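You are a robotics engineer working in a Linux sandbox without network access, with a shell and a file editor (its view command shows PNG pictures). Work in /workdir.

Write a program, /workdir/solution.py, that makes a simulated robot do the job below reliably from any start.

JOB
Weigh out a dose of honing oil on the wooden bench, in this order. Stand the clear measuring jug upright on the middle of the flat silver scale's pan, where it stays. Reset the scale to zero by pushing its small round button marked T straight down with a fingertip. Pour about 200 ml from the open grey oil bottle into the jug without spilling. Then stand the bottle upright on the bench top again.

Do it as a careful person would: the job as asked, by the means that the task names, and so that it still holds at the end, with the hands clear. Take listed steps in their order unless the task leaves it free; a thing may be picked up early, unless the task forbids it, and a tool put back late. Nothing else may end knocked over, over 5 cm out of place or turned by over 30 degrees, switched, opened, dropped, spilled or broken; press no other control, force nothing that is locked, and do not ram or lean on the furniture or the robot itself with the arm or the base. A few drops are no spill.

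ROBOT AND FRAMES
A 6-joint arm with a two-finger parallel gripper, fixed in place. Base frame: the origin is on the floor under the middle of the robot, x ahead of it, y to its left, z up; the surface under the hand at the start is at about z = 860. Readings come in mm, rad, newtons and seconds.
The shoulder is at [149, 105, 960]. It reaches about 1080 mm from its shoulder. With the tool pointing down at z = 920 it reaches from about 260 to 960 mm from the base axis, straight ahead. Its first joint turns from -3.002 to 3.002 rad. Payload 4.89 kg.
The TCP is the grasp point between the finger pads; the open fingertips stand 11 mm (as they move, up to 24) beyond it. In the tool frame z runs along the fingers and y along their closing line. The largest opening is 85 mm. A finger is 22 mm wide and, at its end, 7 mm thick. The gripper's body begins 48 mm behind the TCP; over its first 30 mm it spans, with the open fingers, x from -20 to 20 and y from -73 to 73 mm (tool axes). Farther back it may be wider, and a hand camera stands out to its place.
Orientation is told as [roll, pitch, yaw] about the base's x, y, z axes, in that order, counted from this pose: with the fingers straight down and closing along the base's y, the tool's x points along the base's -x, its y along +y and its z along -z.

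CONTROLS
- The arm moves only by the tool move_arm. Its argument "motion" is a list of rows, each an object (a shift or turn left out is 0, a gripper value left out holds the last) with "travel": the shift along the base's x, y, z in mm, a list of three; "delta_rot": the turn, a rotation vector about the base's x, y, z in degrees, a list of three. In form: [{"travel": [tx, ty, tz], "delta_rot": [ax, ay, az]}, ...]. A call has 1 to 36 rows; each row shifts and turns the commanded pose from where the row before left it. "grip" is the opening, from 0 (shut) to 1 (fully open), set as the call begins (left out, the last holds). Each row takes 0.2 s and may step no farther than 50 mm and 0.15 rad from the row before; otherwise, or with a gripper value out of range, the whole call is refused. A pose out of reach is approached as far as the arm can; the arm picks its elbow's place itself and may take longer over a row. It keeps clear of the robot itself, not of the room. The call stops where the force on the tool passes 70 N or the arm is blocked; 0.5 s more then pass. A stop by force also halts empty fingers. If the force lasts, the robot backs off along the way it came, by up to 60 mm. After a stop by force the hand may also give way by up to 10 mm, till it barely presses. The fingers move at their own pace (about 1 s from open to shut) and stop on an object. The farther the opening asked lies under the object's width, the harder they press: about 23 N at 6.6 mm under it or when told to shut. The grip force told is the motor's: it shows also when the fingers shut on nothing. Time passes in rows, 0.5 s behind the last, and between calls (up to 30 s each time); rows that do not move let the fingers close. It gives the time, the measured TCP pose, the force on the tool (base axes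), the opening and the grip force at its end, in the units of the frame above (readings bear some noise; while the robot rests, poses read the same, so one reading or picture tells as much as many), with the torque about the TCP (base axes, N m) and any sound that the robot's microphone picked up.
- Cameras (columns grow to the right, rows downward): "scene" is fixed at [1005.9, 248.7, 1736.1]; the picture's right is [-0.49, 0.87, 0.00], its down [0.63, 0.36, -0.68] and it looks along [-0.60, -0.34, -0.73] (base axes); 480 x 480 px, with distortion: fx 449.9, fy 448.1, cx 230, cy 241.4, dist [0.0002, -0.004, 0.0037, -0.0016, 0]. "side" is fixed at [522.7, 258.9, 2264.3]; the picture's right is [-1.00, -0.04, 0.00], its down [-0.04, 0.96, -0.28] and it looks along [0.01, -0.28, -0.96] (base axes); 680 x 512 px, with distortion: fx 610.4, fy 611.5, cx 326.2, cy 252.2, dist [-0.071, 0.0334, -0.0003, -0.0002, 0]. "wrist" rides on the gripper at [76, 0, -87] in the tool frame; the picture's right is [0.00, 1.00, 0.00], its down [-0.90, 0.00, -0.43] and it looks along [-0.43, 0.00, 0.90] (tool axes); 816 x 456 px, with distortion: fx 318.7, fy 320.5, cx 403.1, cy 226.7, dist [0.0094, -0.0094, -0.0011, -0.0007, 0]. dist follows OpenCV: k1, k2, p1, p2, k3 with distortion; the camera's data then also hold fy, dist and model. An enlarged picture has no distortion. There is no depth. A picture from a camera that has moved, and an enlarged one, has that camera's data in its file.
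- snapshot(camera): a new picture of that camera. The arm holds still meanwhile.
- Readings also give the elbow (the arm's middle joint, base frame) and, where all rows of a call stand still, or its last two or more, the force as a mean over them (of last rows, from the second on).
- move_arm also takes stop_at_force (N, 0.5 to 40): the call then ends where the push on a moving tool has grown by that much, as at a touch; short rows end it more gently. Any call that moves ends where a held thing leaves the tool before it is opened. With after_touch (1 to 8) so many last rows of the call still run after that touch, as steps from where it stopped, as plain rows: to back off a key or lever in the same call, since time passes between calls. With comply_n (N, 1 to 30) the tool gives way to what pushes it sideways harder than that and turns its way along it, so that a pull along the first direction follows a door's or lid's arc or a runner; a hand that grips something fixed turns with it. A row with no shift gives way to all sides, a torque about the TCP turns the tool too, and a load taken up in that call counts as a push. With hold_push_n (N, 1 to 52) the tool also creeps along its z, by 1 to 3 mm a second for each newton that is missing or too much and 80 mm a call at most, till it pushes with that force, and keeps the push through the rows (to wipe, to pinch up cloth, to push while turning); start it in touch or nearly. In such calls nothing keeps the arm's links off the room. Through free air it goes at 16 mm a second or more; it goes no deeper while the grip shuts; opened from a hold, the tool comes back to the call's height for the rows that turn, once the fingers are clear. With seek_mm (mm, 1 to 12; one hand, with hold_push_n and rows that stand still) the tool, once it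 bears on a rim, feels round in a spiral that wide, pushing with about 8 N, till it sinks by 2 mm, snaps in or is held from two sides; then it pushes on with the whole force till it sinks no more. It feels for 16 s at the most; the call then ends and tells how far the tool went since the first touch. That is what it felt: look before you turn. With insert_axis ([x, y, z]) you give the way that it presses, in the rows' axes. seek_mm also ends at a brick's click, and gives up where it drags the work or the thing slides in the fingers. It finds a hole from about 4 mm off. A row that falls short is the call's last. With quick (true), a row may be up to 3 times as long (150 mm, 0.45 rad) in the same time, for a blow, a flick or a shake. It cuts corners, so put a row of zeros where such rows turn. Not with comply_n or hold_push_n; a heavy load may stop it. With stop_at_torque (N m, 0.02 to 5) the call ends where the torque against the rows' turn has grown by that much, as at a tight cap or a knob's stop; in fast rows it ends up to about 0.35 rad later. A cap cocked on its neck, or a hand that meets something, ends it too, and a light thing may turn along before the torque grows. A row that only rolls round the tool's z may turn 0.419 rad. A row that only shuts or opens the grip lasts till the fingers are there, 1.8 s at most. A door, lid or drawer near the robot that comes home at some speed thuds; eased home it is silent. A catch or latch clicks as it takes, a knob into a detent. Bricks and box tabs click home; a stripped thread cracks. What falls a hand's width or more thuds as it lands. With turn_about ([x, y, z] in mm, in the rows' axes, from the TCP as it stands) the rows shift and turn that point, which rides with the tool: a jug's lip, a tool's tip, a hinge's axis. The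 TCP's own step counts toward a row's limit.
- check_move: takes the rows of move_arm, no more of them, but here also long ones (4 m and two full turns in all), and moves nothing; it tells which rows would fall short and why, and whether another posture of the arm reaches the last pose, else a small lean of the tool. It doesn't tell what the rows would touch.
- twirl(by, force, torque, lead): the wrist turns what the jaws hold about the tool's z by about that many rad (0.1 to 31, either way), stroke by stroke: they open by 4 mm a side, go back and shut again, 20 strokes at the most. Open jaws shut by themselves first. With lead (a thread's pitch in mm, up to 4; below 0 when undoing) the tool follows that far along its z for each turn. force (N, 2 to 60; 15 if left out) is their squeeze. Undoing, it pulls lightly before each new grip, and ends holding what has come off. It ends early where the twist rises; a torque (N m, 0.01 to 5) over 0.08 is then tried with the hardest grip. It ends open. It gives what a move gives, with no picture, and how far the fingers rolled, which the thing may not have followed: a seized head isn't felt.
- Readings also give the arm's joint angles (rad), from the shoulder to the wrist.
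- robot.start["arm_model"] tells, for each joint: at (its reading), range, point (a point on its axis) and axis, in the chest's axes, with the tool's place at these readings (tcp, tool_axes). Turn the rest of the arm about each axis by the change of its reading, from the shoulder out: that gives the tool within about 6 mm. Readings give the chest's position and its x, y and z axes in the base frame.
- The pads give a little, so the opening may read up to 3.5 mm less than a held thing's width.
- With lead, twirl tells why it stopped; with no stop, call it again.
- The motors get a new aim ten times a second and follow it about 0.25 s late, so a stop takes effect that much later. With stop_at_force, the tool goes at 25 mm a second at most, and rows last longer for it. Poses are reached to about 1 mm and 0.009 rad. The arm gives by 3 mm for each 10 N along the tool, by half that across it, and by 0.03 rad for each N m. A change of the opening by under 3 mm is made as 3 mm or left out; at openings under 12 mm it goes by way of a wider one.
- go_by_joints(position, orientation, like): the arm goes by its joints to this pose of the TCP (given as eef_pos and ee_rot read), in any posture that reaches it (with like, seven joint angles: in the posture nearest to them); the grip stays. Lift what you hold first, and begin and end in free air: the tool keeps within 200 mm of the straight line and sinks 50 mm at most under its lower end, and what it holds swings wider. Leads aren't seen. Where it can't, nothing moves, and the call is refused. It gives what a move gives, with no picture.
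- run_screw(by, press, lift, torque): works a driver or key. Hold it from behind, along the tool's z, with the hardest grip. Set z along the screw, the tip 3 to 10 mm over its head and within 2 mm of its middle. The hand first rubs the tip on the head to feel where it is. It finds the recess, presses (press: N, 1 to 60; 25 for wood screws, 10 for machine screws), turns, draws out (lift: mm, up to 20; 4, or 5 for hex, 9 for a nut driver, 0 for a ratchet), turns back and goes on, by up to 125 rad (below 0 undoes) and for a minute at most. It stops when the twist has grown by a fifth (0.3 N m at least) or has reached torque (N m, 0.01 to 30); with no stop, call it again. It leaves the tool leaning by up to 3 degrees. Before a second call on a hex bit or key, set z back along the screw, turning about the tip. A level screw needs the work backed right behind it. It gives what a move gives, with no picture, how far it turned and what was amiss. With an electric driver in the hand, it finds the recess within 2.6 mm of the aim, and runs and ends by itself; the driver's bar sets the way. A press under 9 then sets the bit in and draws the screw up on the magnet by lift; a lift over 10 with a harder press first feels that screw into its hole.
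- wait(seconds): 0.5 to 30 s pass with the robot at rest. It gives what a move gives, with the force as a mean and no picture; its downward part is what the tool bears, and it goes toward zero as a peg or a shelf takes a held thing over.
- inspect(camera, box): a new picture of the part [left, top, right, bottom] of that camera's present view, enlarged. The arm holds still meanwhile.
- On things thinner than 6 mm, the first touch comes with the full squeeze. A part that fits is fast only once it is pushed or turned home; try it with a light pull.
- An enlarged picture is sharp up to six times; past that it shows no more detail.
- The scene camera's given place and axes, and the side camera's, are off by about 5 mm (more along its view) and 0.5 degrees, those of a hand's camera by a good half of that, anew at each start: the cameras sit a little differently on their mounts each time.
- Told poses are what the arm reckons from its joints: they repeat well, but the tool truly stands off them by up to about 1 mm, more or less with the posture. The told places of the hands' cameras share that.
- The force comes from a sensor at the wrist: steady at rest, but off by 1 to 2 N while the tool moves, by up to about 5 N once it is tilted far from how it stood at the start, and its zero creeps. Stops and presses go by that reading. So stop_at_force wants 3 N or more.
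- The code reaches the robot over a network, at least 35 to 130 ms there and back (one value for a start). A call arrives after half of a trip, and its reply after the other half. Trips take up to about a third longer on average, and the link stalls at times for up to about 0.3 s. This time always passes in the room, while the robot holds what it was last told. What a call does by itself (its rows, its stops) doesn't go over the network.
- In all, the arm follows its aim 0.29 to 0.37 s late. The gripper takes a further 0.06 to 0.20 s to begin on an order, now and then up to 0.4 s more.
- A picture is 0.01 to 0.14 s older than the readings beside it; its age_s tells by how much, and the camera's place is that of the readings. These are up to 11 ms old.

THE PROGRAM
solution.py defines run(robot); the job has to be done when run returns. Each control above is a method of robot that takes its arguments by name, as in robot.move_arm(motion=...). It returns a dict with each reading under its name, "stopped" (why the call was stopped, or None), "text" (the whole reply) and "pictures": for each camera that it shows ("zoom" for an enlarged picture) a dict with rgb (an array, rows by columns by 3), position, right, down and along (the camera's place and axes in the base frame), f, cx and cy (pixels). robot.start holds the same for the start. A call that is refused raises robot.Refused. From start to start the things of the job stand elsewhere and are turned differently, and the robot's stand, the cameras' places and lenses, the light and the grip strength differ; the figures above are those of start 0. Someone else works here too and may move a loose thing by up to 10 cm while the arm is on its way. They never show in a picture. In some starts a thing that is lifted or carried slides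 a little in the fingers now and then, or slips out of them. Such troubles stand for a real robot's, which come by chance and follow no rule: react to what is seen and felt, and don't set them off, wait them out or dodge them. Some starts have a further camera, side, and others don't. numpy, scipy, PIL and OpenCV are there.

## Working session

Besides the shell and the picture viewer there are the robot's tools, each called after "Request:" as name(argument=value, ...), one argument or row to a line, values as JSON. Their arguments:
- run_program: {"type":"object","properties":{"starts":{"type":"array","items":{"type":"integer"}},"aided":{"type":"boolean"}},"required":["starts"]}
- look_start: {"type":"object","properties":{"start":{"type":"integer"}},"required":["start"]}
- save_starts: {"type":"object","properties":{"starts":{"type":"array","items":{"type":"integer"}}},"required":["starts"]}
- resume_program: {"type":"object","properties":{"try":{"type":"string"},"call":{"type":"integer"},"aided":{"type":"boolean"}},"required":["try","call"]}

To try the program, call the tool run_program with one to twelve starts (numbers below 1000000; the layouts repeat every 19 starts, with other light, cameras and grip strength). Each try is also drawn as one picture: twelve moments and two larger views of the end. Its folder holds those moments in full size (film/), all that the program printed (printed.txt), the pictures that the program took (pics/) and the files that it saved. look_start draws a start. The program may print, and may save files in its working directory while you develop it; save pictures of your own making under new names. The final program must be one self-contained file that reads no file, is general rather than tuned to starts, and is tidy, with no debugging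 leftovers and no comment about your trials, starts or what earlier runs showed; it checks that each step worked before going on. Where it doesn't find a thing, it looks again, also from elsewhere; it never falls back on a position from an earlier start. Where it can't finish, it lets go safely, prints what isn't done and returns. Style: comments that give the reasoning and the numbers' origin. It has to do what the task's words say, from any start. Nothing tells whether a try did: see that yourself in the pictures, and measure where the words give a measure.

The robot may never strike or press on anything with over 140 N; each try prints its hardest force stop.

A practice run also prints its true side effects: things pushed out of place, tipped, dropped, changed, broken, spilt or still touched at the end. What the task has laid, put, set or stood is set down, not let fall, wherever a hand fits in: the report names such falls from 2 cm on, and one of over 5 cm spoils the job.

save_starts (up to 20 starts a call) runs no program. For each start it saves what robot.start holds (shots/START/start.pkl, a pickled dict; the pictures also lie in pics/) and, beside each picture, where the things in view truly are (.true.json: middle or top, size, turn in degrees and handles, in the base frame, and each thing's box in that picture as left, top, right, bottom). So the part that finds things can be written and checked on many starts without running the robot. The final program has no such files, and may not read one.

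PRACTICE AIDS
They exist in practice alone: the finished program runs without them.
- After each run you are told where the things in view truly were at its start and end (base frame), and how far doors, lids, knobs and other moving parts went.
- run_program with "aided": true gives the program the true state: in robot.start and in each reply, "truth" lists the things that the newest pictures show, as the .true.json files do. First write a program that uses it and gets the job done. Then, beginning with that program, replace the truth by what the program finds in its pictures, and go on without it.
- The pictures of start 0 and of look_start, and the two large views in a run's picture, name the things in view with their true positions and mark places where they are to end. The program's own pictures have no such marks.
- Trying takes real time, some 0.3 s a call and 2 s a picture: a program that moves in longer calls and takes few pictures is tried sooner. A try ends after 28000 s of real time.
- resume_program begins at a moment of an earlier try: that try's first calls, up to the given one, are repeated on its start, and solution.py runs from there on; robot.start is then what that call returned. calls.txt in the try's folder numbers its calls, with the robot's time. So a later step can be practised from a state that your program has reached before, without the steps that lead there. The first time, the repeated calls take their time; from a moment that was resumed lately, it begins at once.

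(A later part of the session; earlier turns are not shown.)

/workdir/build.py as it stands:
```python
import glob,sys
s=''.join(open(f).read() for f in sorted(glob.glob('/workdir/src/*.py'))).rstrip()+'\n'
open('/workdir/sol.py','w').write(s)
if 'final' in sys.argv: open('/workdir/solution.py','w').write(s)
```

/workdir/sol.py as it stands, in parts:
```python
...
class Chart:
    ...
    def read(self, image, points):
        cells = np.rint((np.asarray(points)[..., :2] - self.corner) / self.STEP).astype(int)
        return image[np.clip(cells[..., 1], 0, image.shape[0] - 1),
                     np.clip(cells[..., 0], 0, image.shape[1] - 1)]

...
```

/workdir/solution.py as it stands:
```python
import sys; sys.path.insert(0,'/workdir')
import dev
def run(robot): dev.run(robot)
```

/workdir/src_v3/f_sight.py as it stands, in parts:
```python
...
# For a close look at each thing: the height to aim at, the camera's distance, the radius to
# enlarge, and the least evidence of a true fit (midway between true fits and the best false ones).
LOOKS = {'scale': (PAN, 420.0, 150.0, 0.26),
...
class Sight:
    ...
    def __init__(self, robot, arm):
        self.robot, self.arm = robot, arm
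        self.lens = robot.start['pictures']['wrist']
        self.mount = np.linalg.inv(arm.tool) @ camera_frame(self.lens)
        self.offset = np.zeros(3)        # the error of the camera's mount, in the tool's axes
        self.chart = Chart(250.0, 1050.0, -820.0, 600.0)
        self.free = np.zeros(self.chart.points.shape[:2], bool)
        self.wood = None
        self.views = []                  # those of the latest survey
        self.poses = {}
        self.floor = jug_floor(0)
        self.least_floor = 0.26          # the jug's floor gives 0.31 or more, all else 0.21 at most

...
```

```bash
cd /workdir && cat > t46.py <<'EOF'
import glob,re
import numpy as np
out=[]
for d in sorted(glob.glob('runs/02[2-9]*_start*')):
    try: L=open(d+'/log.txt').read().split('\n')
    except: continue
    seq=[];last=''
    for l in L:
        w=l.split()
        if not w: continue
        if w[0].isdigit(): last=w[1]
        if w[0]=='read_display':
            m=re.match(r"\s*read_display \((\w+), 'tilt', (\S+)\)",l)
            if m and m[1]!='None': seq.append((int(m[1]),'dose' in last))
    for i in range(3,len(seq)):
        if seq[i-1][1] and not seq[i][1] and seq[i][0]>165: out.append(f"{d[-3:]}:{seq[i-3][0]},{seq[i-2][0]},{seq[i-1][0]}>{seq[i][0]-seq[i-1][0]:+d}")
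print(' '.join(out))
EOF
python t46.py; cut -c1-220 runs/026_start316/log.txt | grep -n "carry<pour_once\|set_down<pour_once\|grip<take<pour" | head -14;  cut -c1-200 runs/026_start306/log.txt | sed -n 70,130p | grep -v "wide\|enlarged"
```

```text
190:159,173,184>-2 191:162,175,185>+0 192:155,170,181>+0 193:146,163,178>+1 194:156,172,182>+6 195:165,171,179>+6 196:151,165,178>+4 197:145,163,177>+1 200:143,162,178>+1 201:159,173,185>+1 202:162,173,180>+0 203:147,163,177>+0 204:157,170,182>-1 205:155,169,180>+1 207:157,170,180>+1 208:147,163,177>+2 209:156,170,181>-1 210:154,167,180>+0 211:156,172,182>+1 206:155,169,180>+2 220:145,163,177>+1 221:152,166,180>+0 222:167,176,183>+0 223:160,169,178>+5 224:148,167,179>+1 300:156,168,178>+1 301:156,169,178>+0 302:167,177,187>+1 303:148,165,178>+1 304:154,170,181>+1 305:156,169,182>-1 306:159,172,184>+0 307:157,169,179>-1 308:156,169,179>+1 309:150,166,178>+0 310:151,167,179>+0 311:156,171,182>+0 303:147,167,179>+1 306:156,173,184>-1 312:150,164,177>+3 313:150,167,179>+0 314:152,166,180>-1 315:148,165,180>+1 316:159,175,187>-1 317:147,163,177>+0 318:156,172,182>+0 320:157,172,185>+7 321:125,142,162>+6 321:175,179,186>+5 322:160,174,186>-2
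165:119 grip<take<pour_once<pour_oil 1 t 195.0 [598.0, -88.3, 961.1] F [0.94, -1.21, 2.96] M [-0.33, 0.17, 0.12] gap 57.2 32.6     tle [15. -0. 12.] tilt 0 foot 860.0
168:121 follow<carry<pour_once<pour_oil 4 t 196.8 [597.3, -90.5, 985.7] F [1.9, 1.2, -7.6] M [-0.36, 0.21, 0.11] gap 57.2 32.7     tle [15. -1. 12.] tilt 0 foot 884.0
169:122 follow<carried<carry<pour_once<pour_oil 8 t 199.3 [587.1, -116.9, 988.2] F [1.8, -1.4, 2.2] M [-0.15, 0.1, 0.1] gap 58.3 0.2  stopped in row 8: the force on the tool changed by as much as was aske   tle [-10.  -0.  1
170:123 follow<shift<set_down<pour_once<pour_oil 5 t 200.3 [587.5, -116.7, 988.2] F [1.4, -0.9, 3.2] M [-0.47, 0.35, 0.21] gap 57.6 32.9  stopped in row 2: the force on the tool changed by as much as was aske   tle [-11.  -0
171:124 grip<set_down<pour_once<pour_oil 1 t 201.7 [587.5, -116.4, 988.4] F [1.09, -1.14, 1.39] M [-0.21, 0.15, 0.17] gap 85.1 0.0     tle [-11.  -0.  19.] tilt 0 foot 860.0
172:125 follow<set_down<pour_once<pour_oil 6 t 203.7 [548.1, -185.7, 1016.3] F [2.3, 1.6, 2.0] M [-0.3, 0.18, 0.11] gap 85.1 0.1     tle [-11.   1. 103.] tilt 0 foot 860.0
203:145 grip<take<pour_once<pour_oil 1 t 229.4 [585.6, -118.5, 961.3] F [3.81, 0.24, 1.98] M [-0.25, 0.08, 0.14] gap 57.2 32.6     tle [17. -1. 15.] tilt 0 foot 860.0
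206:147 follow<carry<pour_once<pour_oil 4 t 231.5 [586.8, -117.9, 986.2] F [2.4, 1.2, -7.9] M [-0.32, 0.22, 0.17] gap 57.2 32.7     tle [16. -0. 14.] tilt 0 foot 885.0
207:148 follow<carried<carry<pour_once<pour_oil 8 t 233.8 [579.7, -137.0, 985.3] F [2.4, 1.9, -7.7] M [-0.4, 0.27, 0.13] gap 57.2 32.9     tle [16. -1. 14.] tilt 0 foot 884.0
208:149 follow<carried<carry<pour_once<pour_oil 8 t 236.2 [572.4, -155.9, 986.2] F [2.2, 1.5, -7.5] M [-0.4, 0.28, 0.11] gap 57.2 32.8     tle [16. -0. 14.] tilt 0 foot 885.0
209:150 follow<carried<carry<pour_once<pour_oil 8 t 238.7 [566.3, -173.7, 986.4] F [2.0, 1.9, -7.5] M [-0.39, 0.27, 0.05] gap 57.2 32.3     tle [16. -1. 14.] tilt 0 foot 885.0
296:203 follow<shift<set_down<pour_once<pour_oil 5 t 274.3 [565.6, -173.4, 969.1] F [1.8, 1.3, -4.9] M [-0.44, 0.32, 0.08] gap 57.2 32.1     tle [16. -0. 14.] tilt 0 foot 868.0
297:204 follow<shift<set_down<pour_once<pour_oil 16 t 276.4 [565.8, -173.0, 961.2] F [2.3, 1.4, -2.7] M [-0.41, 0.34, 0.09] gap 57.2 33.2  stopped in row 7: the force on the tool changed by as much as was aske   tle [17. -1.
298:205 grip<set_down<pour_once<pour_oil 1 t 277.8 [565.8, -172.9, 961.2] F [1.94, 1.5, 1.2] M [-0.31, 0.22, 0.04] gap 85.1 0.1     tle [16. -1. 14.] tilt 0 foot 860.0
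      read_display (0, 'tilt', 60.5)
52 follow<travel<look_at<locate<pour_oil 10 t 94.8 [503.3, 197.4, 1240.6] F [0.6, -0.2, 0.1] M [0.04, 0.07, 0.0] gap 85.3 0.1    
   fit bottle [464.  196.6 138. ] 0.52
   look bottle [464.3 197.  138. ] -> [464.  196.6 138. ] err (array([-1. , -0.4]), np.float64(0.0))
55 follow<travel<take<move<pour_oil 20 t 99.8 [463.5, 197.2, 1142.0] F [-0.1, 0.0, 0.1] M [-0.03, -0.02, 0.02] gap 85.3 0.0    
   still bottle [3. 1. 0.] 0.4 True
57 follow<take<move<pour_oil 14 t 103.4 [463.8, 197.5, 1075.6] F [0.1, 0.0, 0.7] M [0.0, 0.02, 0.01] gap 85.3 0.0     tle [  2.  -0. 105.] tilt 0 foot 860.0
58 grip<take<move<pour_oil 1 t 105.3 [464.0, 197.7, 1075.9] F [0.32, 0.14, 0.55] M [-0.06, 0.11, 0.0] gap 37.9 41.9     tle [  2.   0. 104.] tilt 0 foot 860.0
59 follow<carry<move<pour_oil 3 t 106.6 [464.0, 196.8, 1095.3] F [1.2, 0.6, 1.7] M [-0.02, -0.07, -0.01] gap 34.0 9.0     tle [  1.   0. 123.] tilt 0 foot 860.0
60 follow<shift<set_down<move<pour_oil 4 t 107.7 [464.0, 196.8, 1095.3] F [0.6, 0.8, 0.2] M [0.03, -0.13, 0.02] gap 34.0 41.7  stopped in row 2: the force on the tool changed by as much as was aske   
61 grip<set_down<move<pour_oil 1 t 109.2 [463.2, 195.8, 1095.1] F [0.0, 0.04, 0.04] M [-0.01, -0.02, -0.01] gap 85.3 0.0     tle [  1.  -1. 124.] tilt 0 foot 860.0
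62 follow<set_down<move<pour_oil 5 t 110.9 [463.2, 195.9, 1159.9] F [-0.5, -0.2, -0.5] M [0.02, -0.07, 0.0] gap 85.3 0.0    
63 follow<travel<look_at<locate<pour_oil 20 t 115.6 [504.5, 196.1, 1241.4] F [0.3, -0.4, -0.1] M [0.04, 0.04, 0.0] gap 85.3 0.0    
   fit bottle [464.98 195.42 138.8 ] 0.52
   look bottle [465.38 196.72 138.03] -> [464.98 195.42 138.8 ] err (array([-0.02, -0.58]), np.float64(-0.2))
66 follow<travel<look_at<locate<place_jug<pour_oil 11 t 118.7 [755.5, -82.9, 1184.9] F [0.6, 0.1, 0.2] M [-0.02, 0.07, 0.01] gap 85.3 0.1    
   fit jug [715.96 -83.03 300.  ] 0.35
   look jug [714.96 -83.03 301.  ] -> [715.96 -83.03 300.  ] err (array([ 0.44, -1.6 ]), np.float64(-2.0))
69 follow<travel<look_at<locate<place_jug<pour_oil 3 t 120.2 [724.2, -82.2, 1198.9] F [0.7, -0.3, -0.3] M [0.05, 0.1, 0.0] gap 85.3 0.1    
   fit scale [718.2  -82.58  -0.2 ] 0.48
   look scale [718.2  -82.58  -0.2 ] -> [718.2  -82.58  -0.2 ] err (array([0.2 , 0.42]), np.float64(-0.2))
72 follow<travel<look_at<locate<weigh<pour_oil 3 t 121.7 [724.4, -82.3, 1199.0] F [0.5, -0.1, 0.3] M [0.01, 0.06, 0.01] gap 85.3 0.1    
   fit scale [717.9  -82.28  -0.  ] 0.48
   look scale [718.2  -82.58  -0.2 ] -> [717.9  -82.28  -0.  ] err (array([-0.1 ,  0.72]), np.float64(0.0))
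      read_display (0, 'tilt', 60.3)
76 follow<travel<take<move<pour_oil 20 t 126.8 [465.6, 194.4, 1140.8] F [0.0, 0.2, 0.5] M [-0.03, -0.02, 0.03] gap 85.3 0.0    
   still bottle [2. 1. 0.] 0.4 True
78 follow<take<move<pour_oil 13 t 130.2 [465.5, 195.4, 1076.2] F [-0.1, -0.1, 0.2] M [0.0, -0.01, 0.02] gap 85.3 0.0     tle [ -1.  -1. 105.] tilt 0 foot 860.0
79 grip<take<move<pour_oil 1 t 132.1 [465.6, 195.6, 1076.5] F [0.26, 0.14, 0.64] M [0.04, 0.04, 0.02] gap 37.9 41.5     tle [ -0.  -0. 105.] tilt 0 foot 860.0
80 follow<carry<move<pour_oil 3 t 133.5 [465.4, 195.7, 1093.1] F [0.1, 0.1, -8.4] M [0.0, 0.03, -0.01] gap 34.0 41.9     tle [ -0.   1. 112.] tilt 0 foot 870.0
81 follow<carried<carry<move<pour_oil 8 t 135.8 [465.2, 195.3, 1094.3] F [0.2, -0.3, -9.0] M [0.02, 0.04, 0.01] gap 34.0 41.9     tle [ -1.   0. 111.] tilt 1 foot 871.0
82 follow<carried<carry<move<pour_oil 8 t 138.1 [464.9, 195.5, 1094.3] F [0.2, 0.0, -9.0] M [-0.01, 0.03, 0.02] gap 34.0 41.8     tle [ -0.   1. 111.] tilt 1 foot 871.0
83 follow<carried<carry<move<pour_oil 8 t 140.4 [464.9, 194.9, 1093.7] F [-0.1, -0.1, -8.9] M [0.01, -0.02, 0.01] gap 34.0 41.2     tle [  0.   0. 112.] tilt 1 foot 870.0
84 follow<shift<set_down<move<pour_oil 3 t 141.7 [465.1, 195.4, 1083.5] F [-0.3, -0.1, -8.5] M [0.01, -0.02, 0.02] gap 34.0 41.8     tle [  1.   1. 112.] tilt 1 foot 860.0
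85 follow<shift<set_down<move<pour_oil 16 t 142.9 [465.1, 195.3, 1083.5] F [-0.5, -0.2, -9.0] M [0.02, -0.08, 0.03] gap 34.0 42.2  stopped in row 3: the force on the tool changed by as much as was ask
86 grip<set_down<move<pour_oil 1 t 144.6 [464.3, 194.9, 1083.7] F [-0.25, -0.13, -1.36] M [-0.02, -0.01, 0.01] gap 85.3 0.1     tle [  0.   1. 113.] tilt 0 foot 860.0
87 follow<set_down<move<pour_oil 5 t 146.2 [464.0, 195.2, 1148.6] F [0.0, 0.3, -0.1] M [-0.06, -0.01, -0.02] gap 85.3 0.1    
88 follow<travel<look_at<locate<pour_oil 13 t 149.5 [502.9, 195.3, 1241.3] F [0.0, -0.3, 0.0] M [0.01, -0.01, -0.02] gap 85.3 0.1    
   fit bottle [462.35 194.75  80.  ] 0.54
   look bottle [464.05 195.05  80.27] -> [462.35 194.75  80.  ] err (array([-0.65, -0.25]), np.float64(0.0))
91 follow<travel<look_at<locate<place_jug<pour_oil 11 t 152.8 [756.9, -83.2, 1185.7] F [0.0, -0.1, 0.3] M [0.01, 0.0, 0.01] gap 85.3 0.1    
   fit jug [715.46 -83.03 302.  ] 0.35
   look jug [715.96 -83.03 300.  ] -> [715.46 -83.03 302.  ] err (array([-0.06, -1.6 ]), np.float64(0.0))
```

```bash
cd /workdir && python - <<'EOF'
def sub(f,a,b):
    s=open(f).read(); assert s.count(a)==1,(f,a,s.count(a)); open(f,'w').write(s.replace(a,b))
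sub('src/f_sight.py',"self.least_floor = 0.26          # the jug's floor gives 0.31 or more, all else 0.21 at most",
"self.least_floor = 0.24          # between the evidence of the jug's floor and of mere glints")
sub('src/f_sight.py',"# enlarge, and the least evidence of a true fit (midway between true fits and the best false ones).",
"# enlarge, and the least evidence of a fit (between that of the thing and that of clutter like it).")
EOF
python build.py final && python - <<'EOF'
import ast,re,collections
s=open('/workdir/solution.py').read(); t=ast.parse(s)
names=set()
for n in ast.walk(t):
    if isinstance(n,(ast.FunctionDef,ast.ClassDef)): names.add(n.name)
    if isinstance(n,ast.Name) and isinstance(n.ctx,ast.Store): names.add(n.id)
    if isinstance(n,ast.Attribute) and isinstance(n.ctx,ast.Store): names.add(n.attr)
    if isinstance(n,ast.arg): names.add(n.arg)
    if isinstance(n,ast.alias): names.add(n.asname or n.name)
print([n for n in names if len(re.findall(r'\b'+n+r'\b',s))<2])
print(len(s.split('\n')),max(map(len,s.split('\n'))))
print(re.findall(r'.*(?:\btrial|\bstart \d|\bopen\(|\bprint\(|\bruns?\b).*',s))
EOF
cp solution.py final_v2.py; echo '{}' > faults.json
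```

```text
[]
1378 101
['# The things. Their sizes are measured from pictures; their places are found anew in every run.', 'LIP = 223.0                    # height of the edge that the oil runs over', '    """Inverse kinematics, elbow up: the three joints that can run out of room and balls that', '        """Up to cruising height, across, and down to the target. Where the direct way would run', 'FIRST_TILT, LAST_TILT = 55.0, 96.0     # at 55 degrees, only a bottle over 93 % full would run', '        """A check before the oil runs, when the bottle hides all of the jug but its floor. Each', '        # What has run out already needs that much more tilt before the next drop comes.', '                    # Nothing runs yet. Its start shows two steps late, so go by what is missing.', '    def run(self):', 'def run(robot):', '        job.run()', "        print(f'Done: the jug holds {job.grams} g of oil, and the bottle stands on the bench.')", '        print(f"Not done: {\', \'.join(job.to_do)}. The reason: {reason}.")']
```

```bash
cd /workdir && awk 'length>100' solution.py; python - <<'EOF'
def sub(f,a,b):
    s=open(f).read(); assert s.count(a)==1,(f,a,s.count(a)); open(f,'w').write(s.replace(a,b))
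sub('src/f_sight.py',"# enlarge, and the least evidence of a fit (between that of the thing and that of clutter like it).",
"# enlarge, and the least evidence of a fit (between that of the thing and that of similar clutter).")
EOF
python build.py final; awk 'length>100' solution.py
```

```text
        self.least_floor = 0.24          # between the evidence of the jug's floor and of mere glints
        self.least_floor = 0.24          # between the evidence of the jug's floor and of mere glints
```

```bash
cd /workdir && sed -i "s/# between the evidence of the jug's floor and of mere glints/# between the evidence of the jug's floor and of glints/" src/f_sight.py && python build.py final && awk 'length>100' solution.py; cp solution.py final_v2.py; python -c "import solution"
```

```text
(no output)
```

Request:
run_program(
  starts=[400,401,402,403,404,405,406,407,408,409,410,411],
)

```text
start 400: the program ran to its end; ended at 236 s after 189 calls; force stops 0; side effects: none; picture: runs/027_start400/film.png
truly, at the start (base frame, mm): measuring jug middle [449.0, -145.0, 932.0], turned 98.0 degrees; parts scale pan top [704.0, -80.0, 878.0], turned -90.0 degrees; parts scale tare button middle [600.0, -135.0, 879.0], slid to -0.0 (shut 0.0, open 2.0); honing oil bottle middle [594.0, 124.0, 971.0], turned -79.0 degrees; checking bench top top [740.0, -80.0, 860.0], turned 90.0 degrees
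truly, at the end (base frame, mm): measuring jug middle [713.0, -90.0, 950.0], turned -48.0 degrees; parts scale pan top [704.0, -80.0, 878.0], turned -90.0 degrees; parts scale tare button middle [600.0, -135.0, 879.0], slid to -0.0 (shut 0.0, open 2.0); honing oil bottle middle [512.0, 5.0, 971.0], turned -123.0 degrees; checking bench top top [740.0, -80.0, 860.0], turned 90.0 degrees; gauge plunger middle [903.0, -80.0, 1056.0], slid to -0.0 (shut 0.0, open 28.0); parts scale middle [686.0, -80.0, 869.0], turned -90.0 degrees; honed gear blank middle [727.0, 155.0, 884.0], turned 110.0 degrees; honed gear blank middle [825.0, 155.0, 884.0], turned -20.0 degrees
truly, parts that move: parts scale tare button slides from 0 (shut) to 2 (open) mm: -0 at the start, -0 to -0 on the way, -0 at the end; gauge plunger slides from 0 (shut) to 28 (open) mm: -0 at the start, -0 to -0 on the way, -0 at the end; demagnetiser switch turns from 0 (shut) to 90 (open) degrees: 0 at the start, 0 to 0 on the way, 0 at the end
Done: the jug holds 181 g of oil, and the bottle stands on the bench.

start 401: the program ran to its end; ended at 208 s after 160 calls; force stops 0; side effects: none; picture: runs/027_start401/film.png
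truly, at the start (base frame, mm): measuring jug middle [566.0, -470.0, 932.0], turned -150.0 degrees; parts scale pan top [718.0, -83.0, 878.0], turned -90.0 degrees; parts scale tare button middle [614.0, -138.0, 879.0], slid to -0.0 (shut 0.0, open 2.0); honing oil bottle middle [465.0, 197.0, 971.0], turned 138.0 degrees; checking bench top top [790.0, -130.0, 860.0], turned 90.0 degrees
truly, at the end (base frame, mm): measuring jug middle [728.0, -93.0, 950.0], turned -44.0 degrees; parts scale pan top [718.0, -83.0, 878.0], turned -90.0 degrees; parts scale tare button middle [614.0, -138.0, 879.0], slid to -0.0 (shut 0.0, open 2.0); honing oil bottle middle [526.0, 1.0, 971.0], turned 56.0 degrees; checking bench top top [790.0, -130.0, 860.0], turned 90.0 degrees; gauge plunger middle [953.0, -130.0, 1056.0], slid to -0.0 (shut 0.0, open 28.0); parts scale middle [700.0, -83.0, 869.0], turned -90.0 degrees; honed gear blank middle [741.0, 152.0, 884.0], turned 110.0 degrees; honed gear blank middle [839.0, 152.0, 884.0], turned -20.0 degrees
truly, parts that move: parts scale tare button slides from 0 (shut) to 2 (open) mm: -0 at the start, -0 to -0 on the way, -0 at the end; gauge plunger slides from 0 (shut) to 28 (open) mm: -0 at the start, -0 to -0 on the way, -0 at the end; top bench drawer slides from 0 (shut) to 420 (open) mm: 0 at the start, 0 to 0 on the way, 0 at the end; demagnetiser switch turns from 0 (shut) to 90 (open) degrees: 0 at the start, 0 to 0 on the way, 0 at the end
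Done: the jug holds 182 g of oil, and the bottle stands on the bench.

start 402: the program ran to its end; ended at 216 s after 157 calls; force stops 0; side effects: none; picture: runs/027_start402/film.png
truly, at the start (base frame, mm): measuring jug middle [529.0, -333.0, 932.0], turned 141.0 degrees; parts scale pan top [810.0, -130.0, 878.0], turned -90.0 degrees; parts scale tare button middle [706.0, -185.0, 879.0], slid to -0.0 (shut 0.0, open 2.0); honing oil bottle middle [679.0, 242.0, 971.0], turned -32.0 degrees; checking bench top top [840.0, -130.0, 860.0], turned 90.0 degrees
truly, at the end (base frame, mm): measuring jug middle [819.0, -141.0, 950.0], turned -45.0 degrees; parts scale pan top [810.0, -130.0, 878.0], turned -90.0 degrees; parts scale tare button middle [706.0, -185.0, 879.0], slid to -0.0 (shut 0.0, open 2.0); honing oil bottle middle [617.0, -49.0, 971.0], turned -124.0 degrees; checking bench top top [840.0, -130.0, 860.0], turned 90.0 degrees; gauge plunger middle [1003.0, -130.0, 1056.0], slid to -0.0 (shut 0.0, open 28.0); parts scale middle [792.0, -130.0, 869.0], turned -90.0 degrees; honed gear blank middle [833.0, 105.0, 884.0], turned 110.0 degrees; honed gear blank middle [931.0, 105.0, 884.0], turned -20.0 degrees
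truly, parts that move: parts scale tare button slides from 0 (shut) to 2 (open) mm: -0 at the start, -0 to -0 on the way, -0 at the end; gauge plunger slides from 0 (shut) to 28 (open) mm: -0 at the start, -0 to -0 on the way, -0 at the end; top bench drawer slides from 0 (shut) to 420 (open) mm: 0 at the start, 0 to 0 on the way, 0 at the end; demagnetiser switch turns from 0 (shut) to 90 (open) degrees: 0 at the start, 0 to 0 on the way, 0 at the end
Done: the jug holds 178 g of oil, and the bottle stands on the bench.

start 403: the program ran to its end; ended at 203 s after 166 calls; force stops 0; side effects: none; picture: runs/027_start403/film.png
truly, at the start (base frame, mm): measuring jug middle [509.0, -403.0, 932.0], turned 68.0 degrees; parts scale pan top [590.0, -180.0, 878.0], turned -90.0 degrees; parts scale tare button middle [486.0, -235.0, 879.0], slid to -0.0 (shut 0.0, open 2.0); honing oil bottle middle [391.0, 8.0, 971.0], turned -60.0 degrees; checking bench top top [740.0, -180.0, 860.0], turned 90.0 degrees
truly, at the end (base frame, mm): measuring jug middle [599.0, -191.0, 950.0], turned -46.0 degrees; parts scale pan top [590.0, -180.0, 878.0], turned -90.0 degrees; parts scale tare button middle [486.0, -235.0, 879.0], slid to -0.0 (shut 0.0, open 2.0); honing oil bottle middle [399.0, -54.0, 971.0], turned -116.0 degrees; checking bench top top [740.0, -180.0, 860.0], turned 90.0 degrees; parts scale middle [572.0, -180.0, 869.0], turned -90.0 degrees; gauge plunger middle [903.0, -180.0, 1056.0], slid to -0.0 (shut 0.0, open 28.0); honed gear blank middle [613.0, 55.0, 884.0], turned 110.0 degrees; honed gear blank middle [711.0, 55.0, 884.0], turned -20.0 degrees
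truly, parts that move: parts scale tare button slides from 0 (shut) to 2 (open) mm: -0 at the start, -0 to -0 on the way, -0 at the end; gauge plunger slides from 0 (shut) to 28 (open) mm: -0 at the start, -0 to -0 on the way, -0 at the end; demagnetiser switch turns from 0 (shut) to 90 (open) degrees: 0 at the start, 0 to 0 on the way, 0 at the end; top bench drawer slides from 0 (shut) to 420 (open) mm: 0 at the start, 0 to 0 on the way, 0 at the end
Done: the jug holds 183 g of oil, and the bottle stands on the bench.

start 404: the program ran to its end; ended at 177 s after 141 calls; force stops 0; side effects: none; picture: runs/027_start404/film.png
truly, at the start (base frame, mm): measuring jug middle [547.0, -496.0, 932.0], turned 82.0 degrees; parts scale pan top [665.0, -130.0, 878.0], turned -90.0 degrees; parts scale tare button middle [561.0, -185.0, 879.0], slid to -0.0 (shut 0.0, open 2.0); honing oil bottle middle [496.0, 298.0, 971.0], turned -41.0 degrees; checking bench top top [790.0, -130.0, 860.0], turned 90.0 degrees
truly, at the end (base frame, mm): measuring jug middle [678.0, -137.0, 950.0], turned -29.0 degrees; parts scale pan top [665.0, -130.0, 878.0], turned -90.0 degrees; parts scale tare button middle [561.0, -185.0, 879.0], slid to -0.0 (shut 0.0, open 2.0); honing oil bottle middle [479.0, -44.0, 971.0], turned -126.0 degrees; checking bench top top [790.0, -130.0, 860.0], turned 90.0 degrees; gauge plunger middle [953.0, -130.0, 1056.0], slid to -0.0 (shut 0.0, open 28.0); parts scale middle [647.0, -130.0, 869.0], turned -90.0 degrees; honed gear blank middle [688.0, 105.0, 884.0], turned 110.0 degrees; honed gear blank middle [786.0, 105.0, 884.0], turned -20.0 degrees
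truly, parts that move: parts scale tare button slides from 0 (shut) to 2 (open) mm: -0 at the start, -0 to -0 on the way, -0 at the end; gauge plunger slides from 0 (shut) to 28 (open) mm: -0 at the start, -0 to -0 on the way, -0 at the end; top bench drawer slides from 0 (shut) to 420 (open) mm: 0 at the start, 0 to 0 on the way, 0 at the end; demagnetiser switch turns from 0 (shut) to 90 (open) degrees: 0 at the start, 0 to 0 on the way, 0 at the end
Done: the jug holds 181 g of oil, and the bottle stands on the bench.

start 405: the program ran to its end; ended at 183 s after 159 calls; force stops 0; side effects: none; picture: runs/027_start405/film.png
truly, at the start (base frame, mm): measuring jug middle [473.0, -374.0, 932.0], turned -13.0 degrees; parts scale pan top [718.0, -143.0, 878.0], turned -90.0 degrees; parts scale tare button middle [614.0, -198.0, 879.0], slid to -0.0 (shut 0.0, open 2.0); honing oil bottle middle [491.0, -127.0, 971.0], turned 137.0 degrees; checking bench top top [790.0, -80.0, 860.0], turned 90.0 degrees
truly, at the end (base frame, mm): measuring jug middle [727.0, -153.0, 950.0], turned -45.0 degrees; parts scale pan top [718.0, -143.0, 878.0], turned -90.0 degrees; parts scale tare button middle [614.0, -198.0, 879.0], slid to -0.0 (shut 0.0, open 2.0); honing oil bottle middle [529.0, -57.0, 971.0], turned 54.0 degrees; checking bench top top [790.0, -80.0, 860.0], turned 90.0 degrees; gauge plunger middle [953.0, -80.0, 1056.0], slid to -0.0 (shut 0.0, open 28.0); parts scale middle [700.0, -143.0, 869.0], turned -90.0 degrees; honed gear blank middle [741.0, 92.0, 884.0], turned 110.0 degrees; honed gear blank middle [839.0, 92.0, 884.0], turned -20.0 degrees; green peg tray middle [790.0, -415.0, 893.0], turned -90.0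 degrees
truly, parts that move: parts scale tare button slides from 0 (shut) to 2 (open) mm: -0 at the start, -0 to -0 on the way, -0 at the end; gauge plunger slides from 0 (shut) to 28 (open) mm: -0 at the start, -0 to -0 on the way, -0 at the end; top bench drawer slides from 0 (shut) to 420 (open) mm: 0 at the start, 0 to 0 on the way, 0 at the end; demagnetiser switch turns from 0 (shut) to 90 (open) degrees: 0 at the start, 0 to 0 on the way, 0 at the end
Done: the jug holds 178 g of oil, and the bottle stands on the bench.

start 406: the program ran to its end; ended at 176 s after 143 calls; force stops 0; side effects: none; picture: runs/027_start406/film.png
truly, at the start (base frame, mm): measuring jug middle [449.0, -417.0, 932.0], turned 80.0 degrees; parts scale pan top [791.0, -130.0, 878.0], turned -90.0 degrees; parts scale tare button middle [687.0, -185.0, 879.0], slid to -0.0 (shut 0.0, open 2.0); honing oil bottle middle [678.0, 87.0, 971.0], turned -109.0 degrees; checking bench top top [790.0, -130.0, 860.0], turned 90.0 degrees
truly, at the end (base frame, mm): measuring jug middle [801.0, -140.0, 950.0], turned -46.0 degrees; parts scale pan top [791.0, -130.0, 878.0], turned -90.0 degrees; parts scale tare button middle [687.0, -185.0, 879.0], slid to -0.0 (shut 0.0, open 2.0); honing oil bottle middle [598.0, -48.0, 971.0], turned -124.0 degrees; checking bench top top [790.0, -130.0, 860.0], turned 90.0 degrees; gauge plunger middle [953.0, -130.0, 1056.0], slid to -0.0 (shut 0.0, open 28.0); parts scale middle [773.0, -130.0, 869.0], turned -90.0 degrees; honed gear blank middle [814.0, 105.0, 884.0], turned 110.0 degrees; honed gear blank middle [912.0, 105.0, 884.0], turned -20.0 degrees
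truly, parts that move: parts scale tare button slides from 0 (shut) to 2 (open) mm: -0 at the start, -0 to -0 on the way, -0 at the end; gauge plunger slides from 0 (shut) to 28 (open) mm: -0 at the start, -0 to -0 on the way, -0 at the end; top bench drawer slides from 0 (shut) to 420 (open) mm: 0 at the start, 0 to 0 on the way, 0 at the end; demagnetiser switch turns from 0 (shut) to 90 (open) degrees: 0 at the start, 0 to 0 on the way, 0 at the end
Done: the jug holds 179 g of oil, and the bottle stands on the bench.

start 407: the program ran to its end; ended at 249 s after 189 calls; force stops 0; side effects: none; picture: runs/027_start407/film.png
truly, at the start (base frame, mm): measuring jug middle [574.0, -373.0, 932.0], turned -82.0 degrees; parts scale pan top [718.0, -174.0, 878.0], turned -90.0 degrees; parts scale tare button middle [614.0, -229.0, 879.0], slid to -0.0 (shut 0.0, open 2.0); honing oil bottle middle [551.0, 98.0, 971.0], turned 29.0 degrees; checking bench top top [790.0, -130.0, 860.0], turned 90.0 degrees
truly, at the end (base frame, mm): measuring jug middle [725.0, -186.0, 950.0], turned -61.0 degrees; parts scale pan top [718.0, -174.0, 878.0], turned -90.0 degrees; parts scale tare button middle [614.0, -229.0, 879.0], slid to -0.0 (shut 0.0, open 2.0); honing oil bottle middle [527.0, -92.0, 971.0], turned 55.0 degrees; checking bench top top [790.0, -130.0, 860.0], turned 90.0 degrees; gauge plunger middle [953.0, -130.0, 1056.0], slid to -0.0 (shut 0.0, open 28.0); parts scale middle [700.0, -174.0, 869.0], turned -90.0 degrees; honed gear blank middle [741.0, 61.0, 884.0], turned 110.0 degrees; honed gear blank middle [839.0, 61.0, 884.0], turned -20.0 degrees; green peg tray middle [790.0, -465.0, 893.0], turned -90.0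 degrees
truly, parts that move: parts scale tare button slides from 0 (shut) to 2 (open) mm: -0 at the start, -0 to -0 on the way, -0 at the end; gauge plunger slides from 0 (shut) to 28 (open) mm: -0 at the start, -0 to -0 on the way, -0 at the end; demagnetiser switch turns from 0 (shut) to 90 (open) degrees: 0 at the start, 0 to 0 on the way, 0 at the end
Done: the jug holds 185 g of oil, and the bottle stands on the bench.

start 408: the program ran to its end; ended at 229 s after 193 calls; force stops 0; side effects: none; picture: runs/027_start408/film.png
truly, at the start (base frame, mm): measuring jug middle [537.0, -431.0, 932.0], turned -2.0 degrees; parts scale pan top [661.0, -130.0, 878.0], turned -90.0 degrees; parts scale tare button middle [557.0, -185.0, 879.0], slid to -0.0 (shut 0.0, open 2.0); honing oil bottle middle [441.0, 70.0, 971.0], turned 15.0 degrees; checking bench top top [790.0, -130.0, 860.0], turned 90.0 degrees
truly, at the end (base frame, mm): measuring jug middle [667.0, -142.0, 950.0], turned -65.0 degrees; parts scale pan top [661.0, -130.0, 878.0], turned -90.0 degrees; parts scale tare button middle [557.0, -185.0, 879.0], slid to -0.0 (shut 0.0, open 2.0); honing oil bottle middle [470.0, -47.0, 971.0], turned 55.0 degrees; checking bench top top [790.0, -130.0, 860.0], turned 90.0 degrees; gauge plunger middle [953.0, -130.0, 1056.0], slid to -0.0 (shut 0.0, open 28.0); parts scale middle [643.0, -130.0, 869.0], turned -90.0 degrees; honed gear blank middle [684.0, 105.0, 884.0], turned 110.0 degrees; honed gear blank middle [782.0, 105.0, 884.0], turned -20.0 degrees
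truly, parts that move: parts scale tare button slides from 0 (shut) to 2 (open) mm: -0 at the start, -0 to -0 on the way, -0 at the end; gauge plunger slides from 0 (shut) to 28 (open) mm: -0 at the start, -0 to -0 on the way, -0 at the end; top bench drawer slides from 0 (shut) to 420 (open) mm: 0 at the start, 0 to 0 on the way, 0 at the end
Done: the jug holds 179 g of oil, and the bottle stands on the bench.

start 409: the program ran to its end; ended at 202 s after 166 calls; force stops 0; side effects: none; picture: runs/027_start409/film.png
truly, at the start (base frame, mm): measuring jug middle [473.0, -414.0, 932.0], turned 65.0 degrees; parts scale pan top [659.0, -130.0, 878.0], turned -90.0 degrees; parts scale tare button middle [555.0, -185.0, 879.0], slid to -0.0 (shut 0.0, open 2.0); honing oil bottle middle [446.0, 173.0, 971.0], turned -128.0 degrees; checking bench top top [790.0, -130.0, 860.0], turned 90.0 degrees; honed gear blank middle [682.0, 105.0, 884.0], turned 110.0 degrees; honed gear blank middle [682.0, 205.0, 884.0], turned 140.0 degrees
truly, at the end (base frame, mm): measuring jug middle [669.0, -140.0, 950.0], turned -41.0 degrees; parts scale pan top [659.0, -130.0, 878.0], turned -90.0 degrees; parts scale tare button middle [555.0, -185.0, 879.0], slid to -0.0 (shut 0.0, open 2.0); honing oil bottle middle [473.0, -42.0, 971.0], turned -126.0 degrees; checking bench top top [790.0, -130.0, 860.0], turned 90.0 degrees; gauge plunger middle [953.0, -130.0, 1056.0], slid to -0.0 (shut 0.0, open 28.0); parts scale middle [641.0, -130.0, 869.0], turned -90.0 degrees; honed gear blank middle [682.0, 105.0, 884.0], turned 110.0 degrees; honed gear blank middle [780.0, 105.0, 884.0], turned -20.0 degrees
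truly, parts that move: parts scale tare button slides from 0 (shut) to 2 (open) mm: -0 at the start, -0 to -0 on the way, -0 at the end; gauge plunger slides from 0 (shut) to 28 (open) mm: -0 at the start, -0 to -0 on the way, -0 at the end; top bench drawer slides from 0 (shut) to 420 (open) mm: 0 at the start, 0 to 0 on the way, 0 at the end; demagnetiser switch turns from 0 (shut) to 90 (open) degrees: 0 at the start, 0 to 0 on the way, 0 at the end
Done: the jug holds 183 g of oil, and the bottle stands on the bench.

start 410: the program ran to its end; ended at 217 s after 168 calls; force stops 0; side effects: none; picture: runs/027_start410/film.png
truly, at the start (base frame, mm): measuring jug middle [489.0, -581.0, 932.0], turned -169.0 degrees; parts scale pan top [645.0, -180.0, 878.0], turned -90.0 degrees; parts scale tare button middle [541.0, -235.0, 879.0], slid to -0.0 (shut 0.0, open 2.0); honing oil bottle middle [528.0, 79.0, 971.0], turned -88.0 degrees; checking bench top top [790.0, -180.0, 860.0], turned 90.0 degrees
truly, at the end (base frame, mm): measuring jug middle [655.0, -191.0, 950.0], turned -45.0 degrees; parts scale pan top [645.0, -180.0, 878.0], turned -90.0 degrees; parts scale tare button middle [541.0, -235.0, 879.0], slid to -0.0 (shut 0.0, open 2.0); honing oil bottle middle [467.0, -82.0, 971.0], turned -124.0 degrees; checking bench top top [790.0, -180.0, 860.0], turned 90.0 degrees; parts scale middle [627.0, -180.0, 869.0], turned -90.0 degrees; gauge plunger middle [953.0, -180.0, 1056.0], slid to -0.0 (shut 0.0, open 28.0); honed gear blank middle [668.0, 55.0, 884.0], turned 110.0 degrees; honed gear blank middle [766.0, 55.0, 884.0], turned -20.0 degrees
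truly, parts that move: parts scale tare button slides from 0 (shut) to 2 (open) mm: -0 at the start, -0 to -0 on the way, -0 at the end; gauge plunger slides from 0 (shut) to 28 (open) mm: -0 at the start, -0 to -0 on the way, -0 at the end; top bench drawer slides from 0 (shut) to 420 (open) mm: 0 at the start, 0 to 0 on the way, 0 at the end
Done: the jug holds 184 g of oil, and the bottle stands on the bench.

start 411: the program ran to its end; ended at 218 s after 187 calls; force stops 0; side effects: none; picture: runs/027_start411/film.png
truly, at the start (base frame, mm): measuring jug middle [526.0, -508.0, 932.0], turned -154.0 degrees; parts scale pan top [768.0, -241.0, 878.0], turned -90.0 degrees; parts scale tare button middle [664.0, -296.0, 879.0], slid to -0.0 (shut 0.0, open 2.0); honing oil bottle middle [605.0, -75.0, 971.0], turned 170.0 degrees; checking bench top top [840.0, -180.0, 860.0], turned 90.0 degrees
truly, at the end (base frame, mm): measuring jug middle [780.0, -249.0, 950.0], turned -30.0 degrees; parts scale pan top [768.0, -241.0, 878.0], turned -90.0 degrees; parts scale tare button middle [664.0, -296.0, 879.0], slid to -0.0 (shut 0.0, open 2.0); honing oil bottle middle [582.0, -150.0, 971.0], turned -125.0 degrees; checking bench top top [840.0, -180.0, 860.0], turned 90.0 degrees; gauge plunger middle [1003.0, -180.0, 1056.0], slid to -0.0 (shut 0.0, open 28.0); parts scale middle [750.0, -241.0, 869.0], turned -90.0 degrees; honed gear blank middle [791.0, -6.0, 884.0], turned 110.0 degrees; honed gear blank middle [889.0, -6.0, 884.0], turned -20.0 degrees; green peg tray middle [840.0, -515.0, 893.0], turned -90.0 degrees
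truly, parts that move: parts scale tare button slides from 0 (shut) to 2 (open) mm: -0 at the start, -0 to -0 on the way, -0 at the end; gauge plunger slides from 0 (shut) to 28 (open) mm: -0 at the start, -0 to -0 on the way, -0 at the end; top bench drawer slides from 0 (shut) to 420 (open) mm: 0 at the start, 0 to 0 on the way, 0 at the end; demagnetiser switch turns from 0 (shut) to 90 (open) degrees: 0 at the start, 0 to 0 on the way, 0 at the end
Done: the jug holds 179 g of oil, and the bottle stands on the bench.
```

```bash
cd /workdir && ls runs/027_start400 runs/027_start400/film; ls runs/027_start400/pics | tail -5; sed -n 1,6p runs/027_start400/calls.txt | cut -c1-200; for k in 400 407 408 411; do grep -c . runs/027_start$k/calls.txt; done
```

```text
runs/027_start400:
calls.txt
film
film.png
pics
printed.txt
solution.py

runs/027_start400/film:
00_0s.png
01_18s.png
02_34s.png
03_51s.png
04_71s.png
05_89s.png
06_100s.png
07_121s.png
08_145s.png
09_177s.png
10_202s.png
11_236s.png
216_wrist.png
217_zoom.json
217_zoom.png
218_zoom.json
218_zoom.png
1 1.5 s move_arm
2 1.6 s snapshot
3 4.1 s move_arm
4 4.2 s snapshot
5 6.8 s move_arm
6 6.8 s snapshot
189
189
193
187
```

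View /workdir/runs/027_start403/film.png

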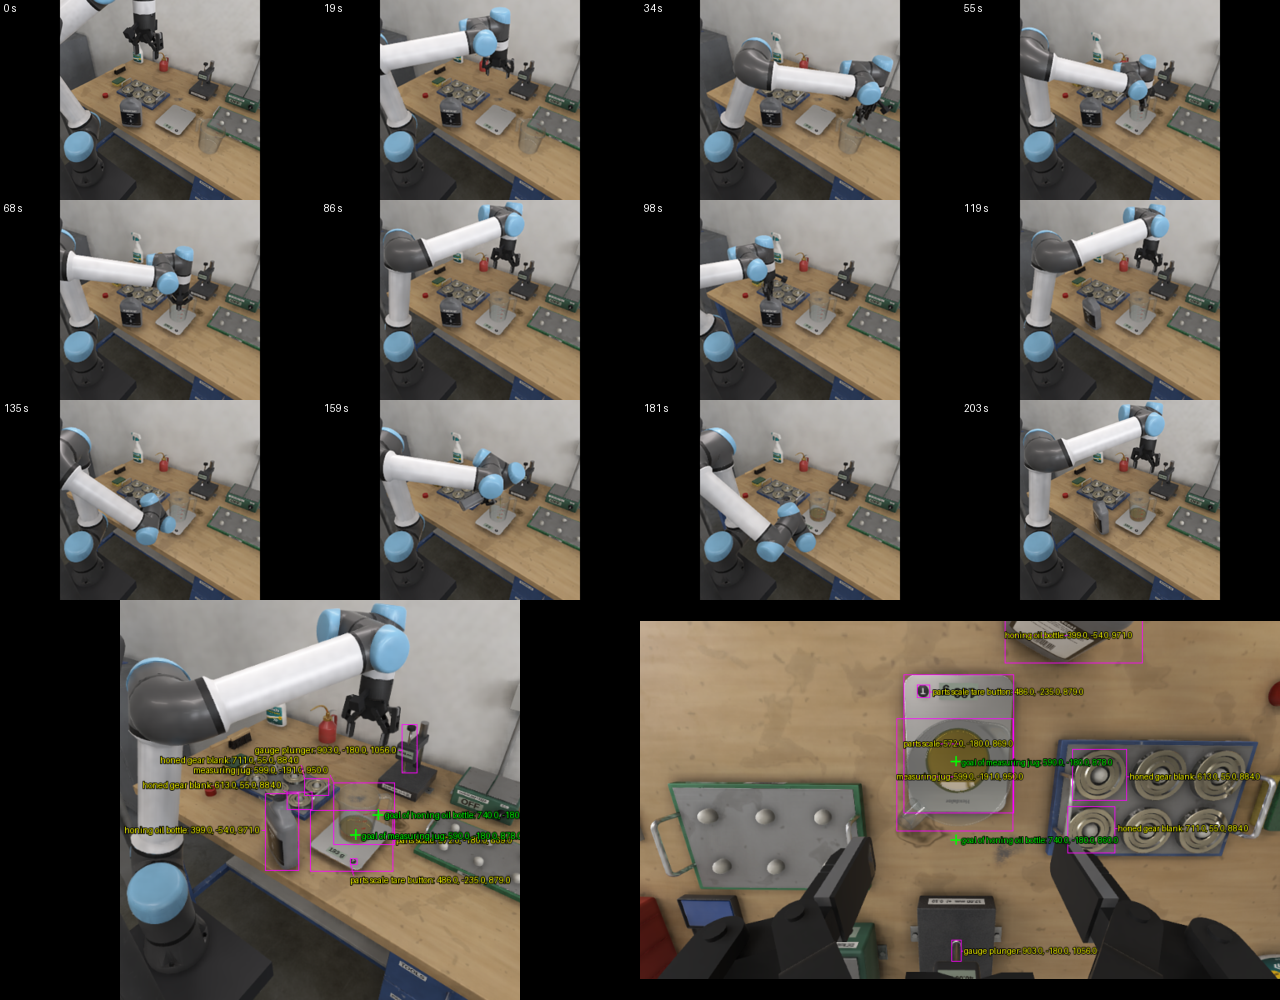

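```bash
cd /workdir && cat > t47.py <<'EOF'
import glob,sys,cv2,numpy as np
ims=[]
for d in sorted(glob.glob(sys.argv[1]+'*')):
    z=sorted(glob.glob(d+'/pics/*_zoom.png'))[-2]
    im=cv2.resize(cv2.rotate(cv2.imread(z),cv2.ROTATE_180),(300,300)); cv2.putText(im,d[-3:],(4,22),0,0.8,(0,0,255),2); ims.append(im)
while len(ims)%4: ims.append(0*ims[0])
cv2.imwrite('v/a.png',np.vstack([np.hstack(ims[k:k+4]) for k in range(0,len(ims),4)]))
EOF
python t47.py runs/027_
```

```text
(no output)
```

View /workdir/v/a.png

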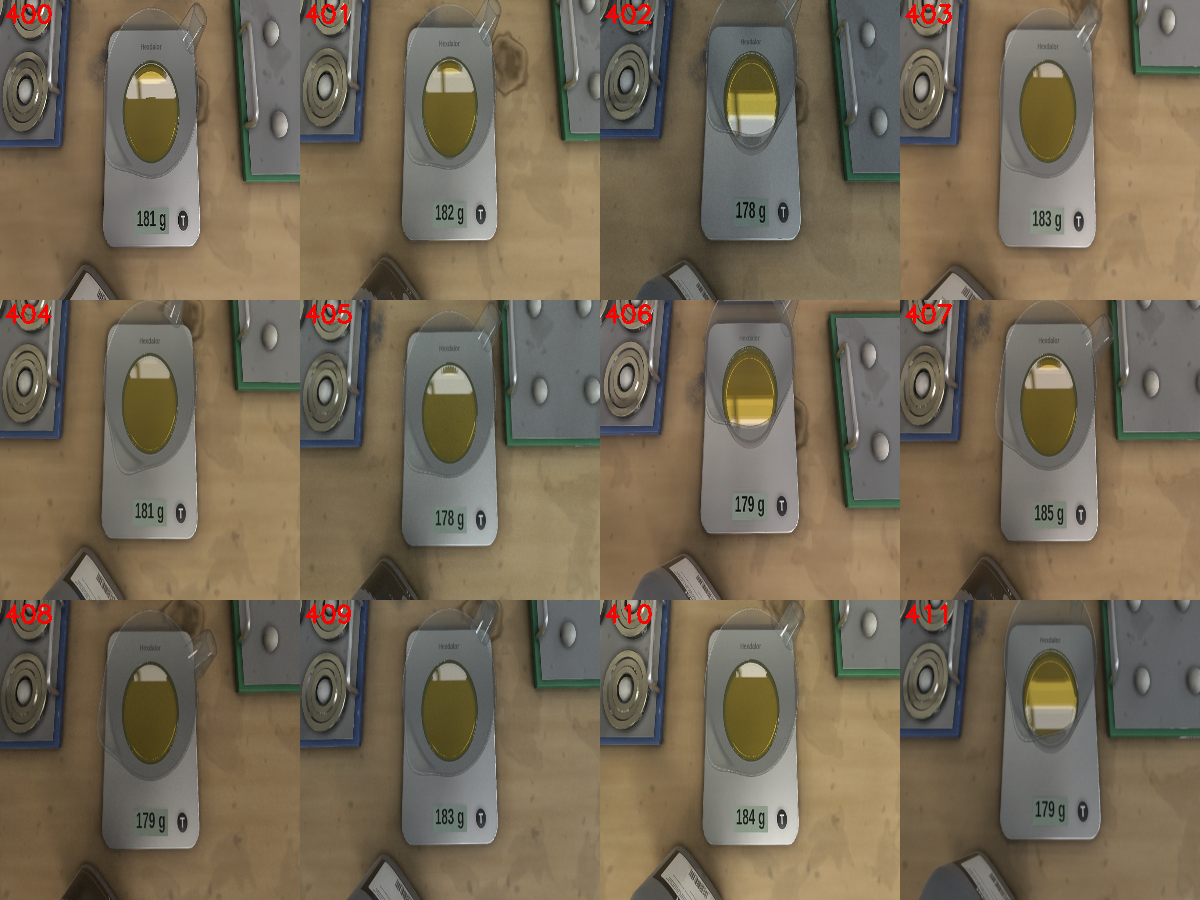

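```bash
cd /workdir && cat > t48.py <<'EOF'
import glob,sys,json,numpy as np
for d in sorted(glob.glob(sys.argv[1]+'*')):
    C=[l.split() for l in open(d+'/calls.txt')]
    s=''.join({'move_arm':'m','snapshot':'S','inspect':'z'}[c[3]] for c in C)
    import re
    print(d[-3:],re.sub(r'm{3,}',lambda m:f'({len(m[0])})',s.replace('SmzSmz','SmzSmz')).replace('mSz','L').replace('Smz','p'))
EOF
python t48.py runs/027_; ls runs/027_start400/pics | head -8; cat runs/027_start400/pics/217_zoom.json | head -c 600
```

```text
400 mSmSmSLzLLLmS(11)SzL(5)SzLLzLmS(11)SzLLLzmSmS(3)S(4)S(4)SzLLLzmSmS(3)S(4)SmSpppppppppppppppp(6)SzLLLz
401 mSmSmSLzLLLmS(11)SzL(5)SzLLzLmS(11)SzLLLzmSmS(3)S(4)SmSpppppppppppppppp(6)SzLLLz
402 mSmSmSLzLLLmS(11)SzL(5)SzLLzLmS(11)SzLLLzmSmS(3)S(4)SmSppppppppppppppp(6)SzLLLz
403 mSmSmSLzLLLmS(11)SzL(5)SzLLzLmS(11)SzLLLzmSmS(3)S(4)SmSppppppppppppppppp(9)SzLLLz
404 mSmSmSLzLLLmS(11)SzL(5)SzLLzLmSmS(3)S(4)SmSpppppppppppppppppp(6)SzLLLz
405 mSmSmSLzLLLmS(11)SzL(5)SzLLzLmS(7)SzLLLzmSmS(3)S(4)SmSppppppppppppppppp(6)SzLLLz
406 mSmSmSLzLLLmSLLmS(11)SzL(5)SzLLzLmSmS(3)S(4)SmSpppppppppppppppp(6)SzLLLz
407 mSmSmSLzLLLmS(11)SzL(5)SzLLzLmS(11)SzLLLzmSmS(3)S(4)S(4)SzLLLzmSmS(3)S(4)SmSpppppppppppppppp(6)SzLLLz
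408 mSmSmSLzLLLmS(8)SzmS(11)SzL(5)SzLLzLmS(7)SzLLLzmS(11)SzLLLzmSmS(3)S(4)SmSpppppppppppppppp(6)SzLLLz
409 mSmSmSLzLLLmS(11)SzL(5)SzLLzLmS(11)SzLLLzmSmS(3)S(4)SmSpppppppppppppppppp(6)SzLLLz
410 mSmSmSLzLLLmS(11)SzL(5)SzLLzLmS(11)SzLLLzmSmS(3)S(4)SmSpppppppppppppppppp(8)SzLLLz
411 mSmSmSLzLLLmS(11)SzL(5)SzLLzLmS(7)SzLLLzmS(11)SzLLLzmSmS(3)S(4)SmSpppppppppppppppppp(6)SzLLLz
000_scene.json
000_scene.png
000_side.json
000_side.png
000_wrist.json
000_wrist.png
002_wrist.json
002_wrist.png
{"position": [648.8, -79.4, 1296.1], "right": [-0.0014, 1.0, -0.0011], "down": [0.9618, 0.0017, 0.2736], "along": [0.2736, -0.0007, -0.9618], "f": 601.3, "cx": 406.9, "cy": 375.0, "age_s": 0.087}
```

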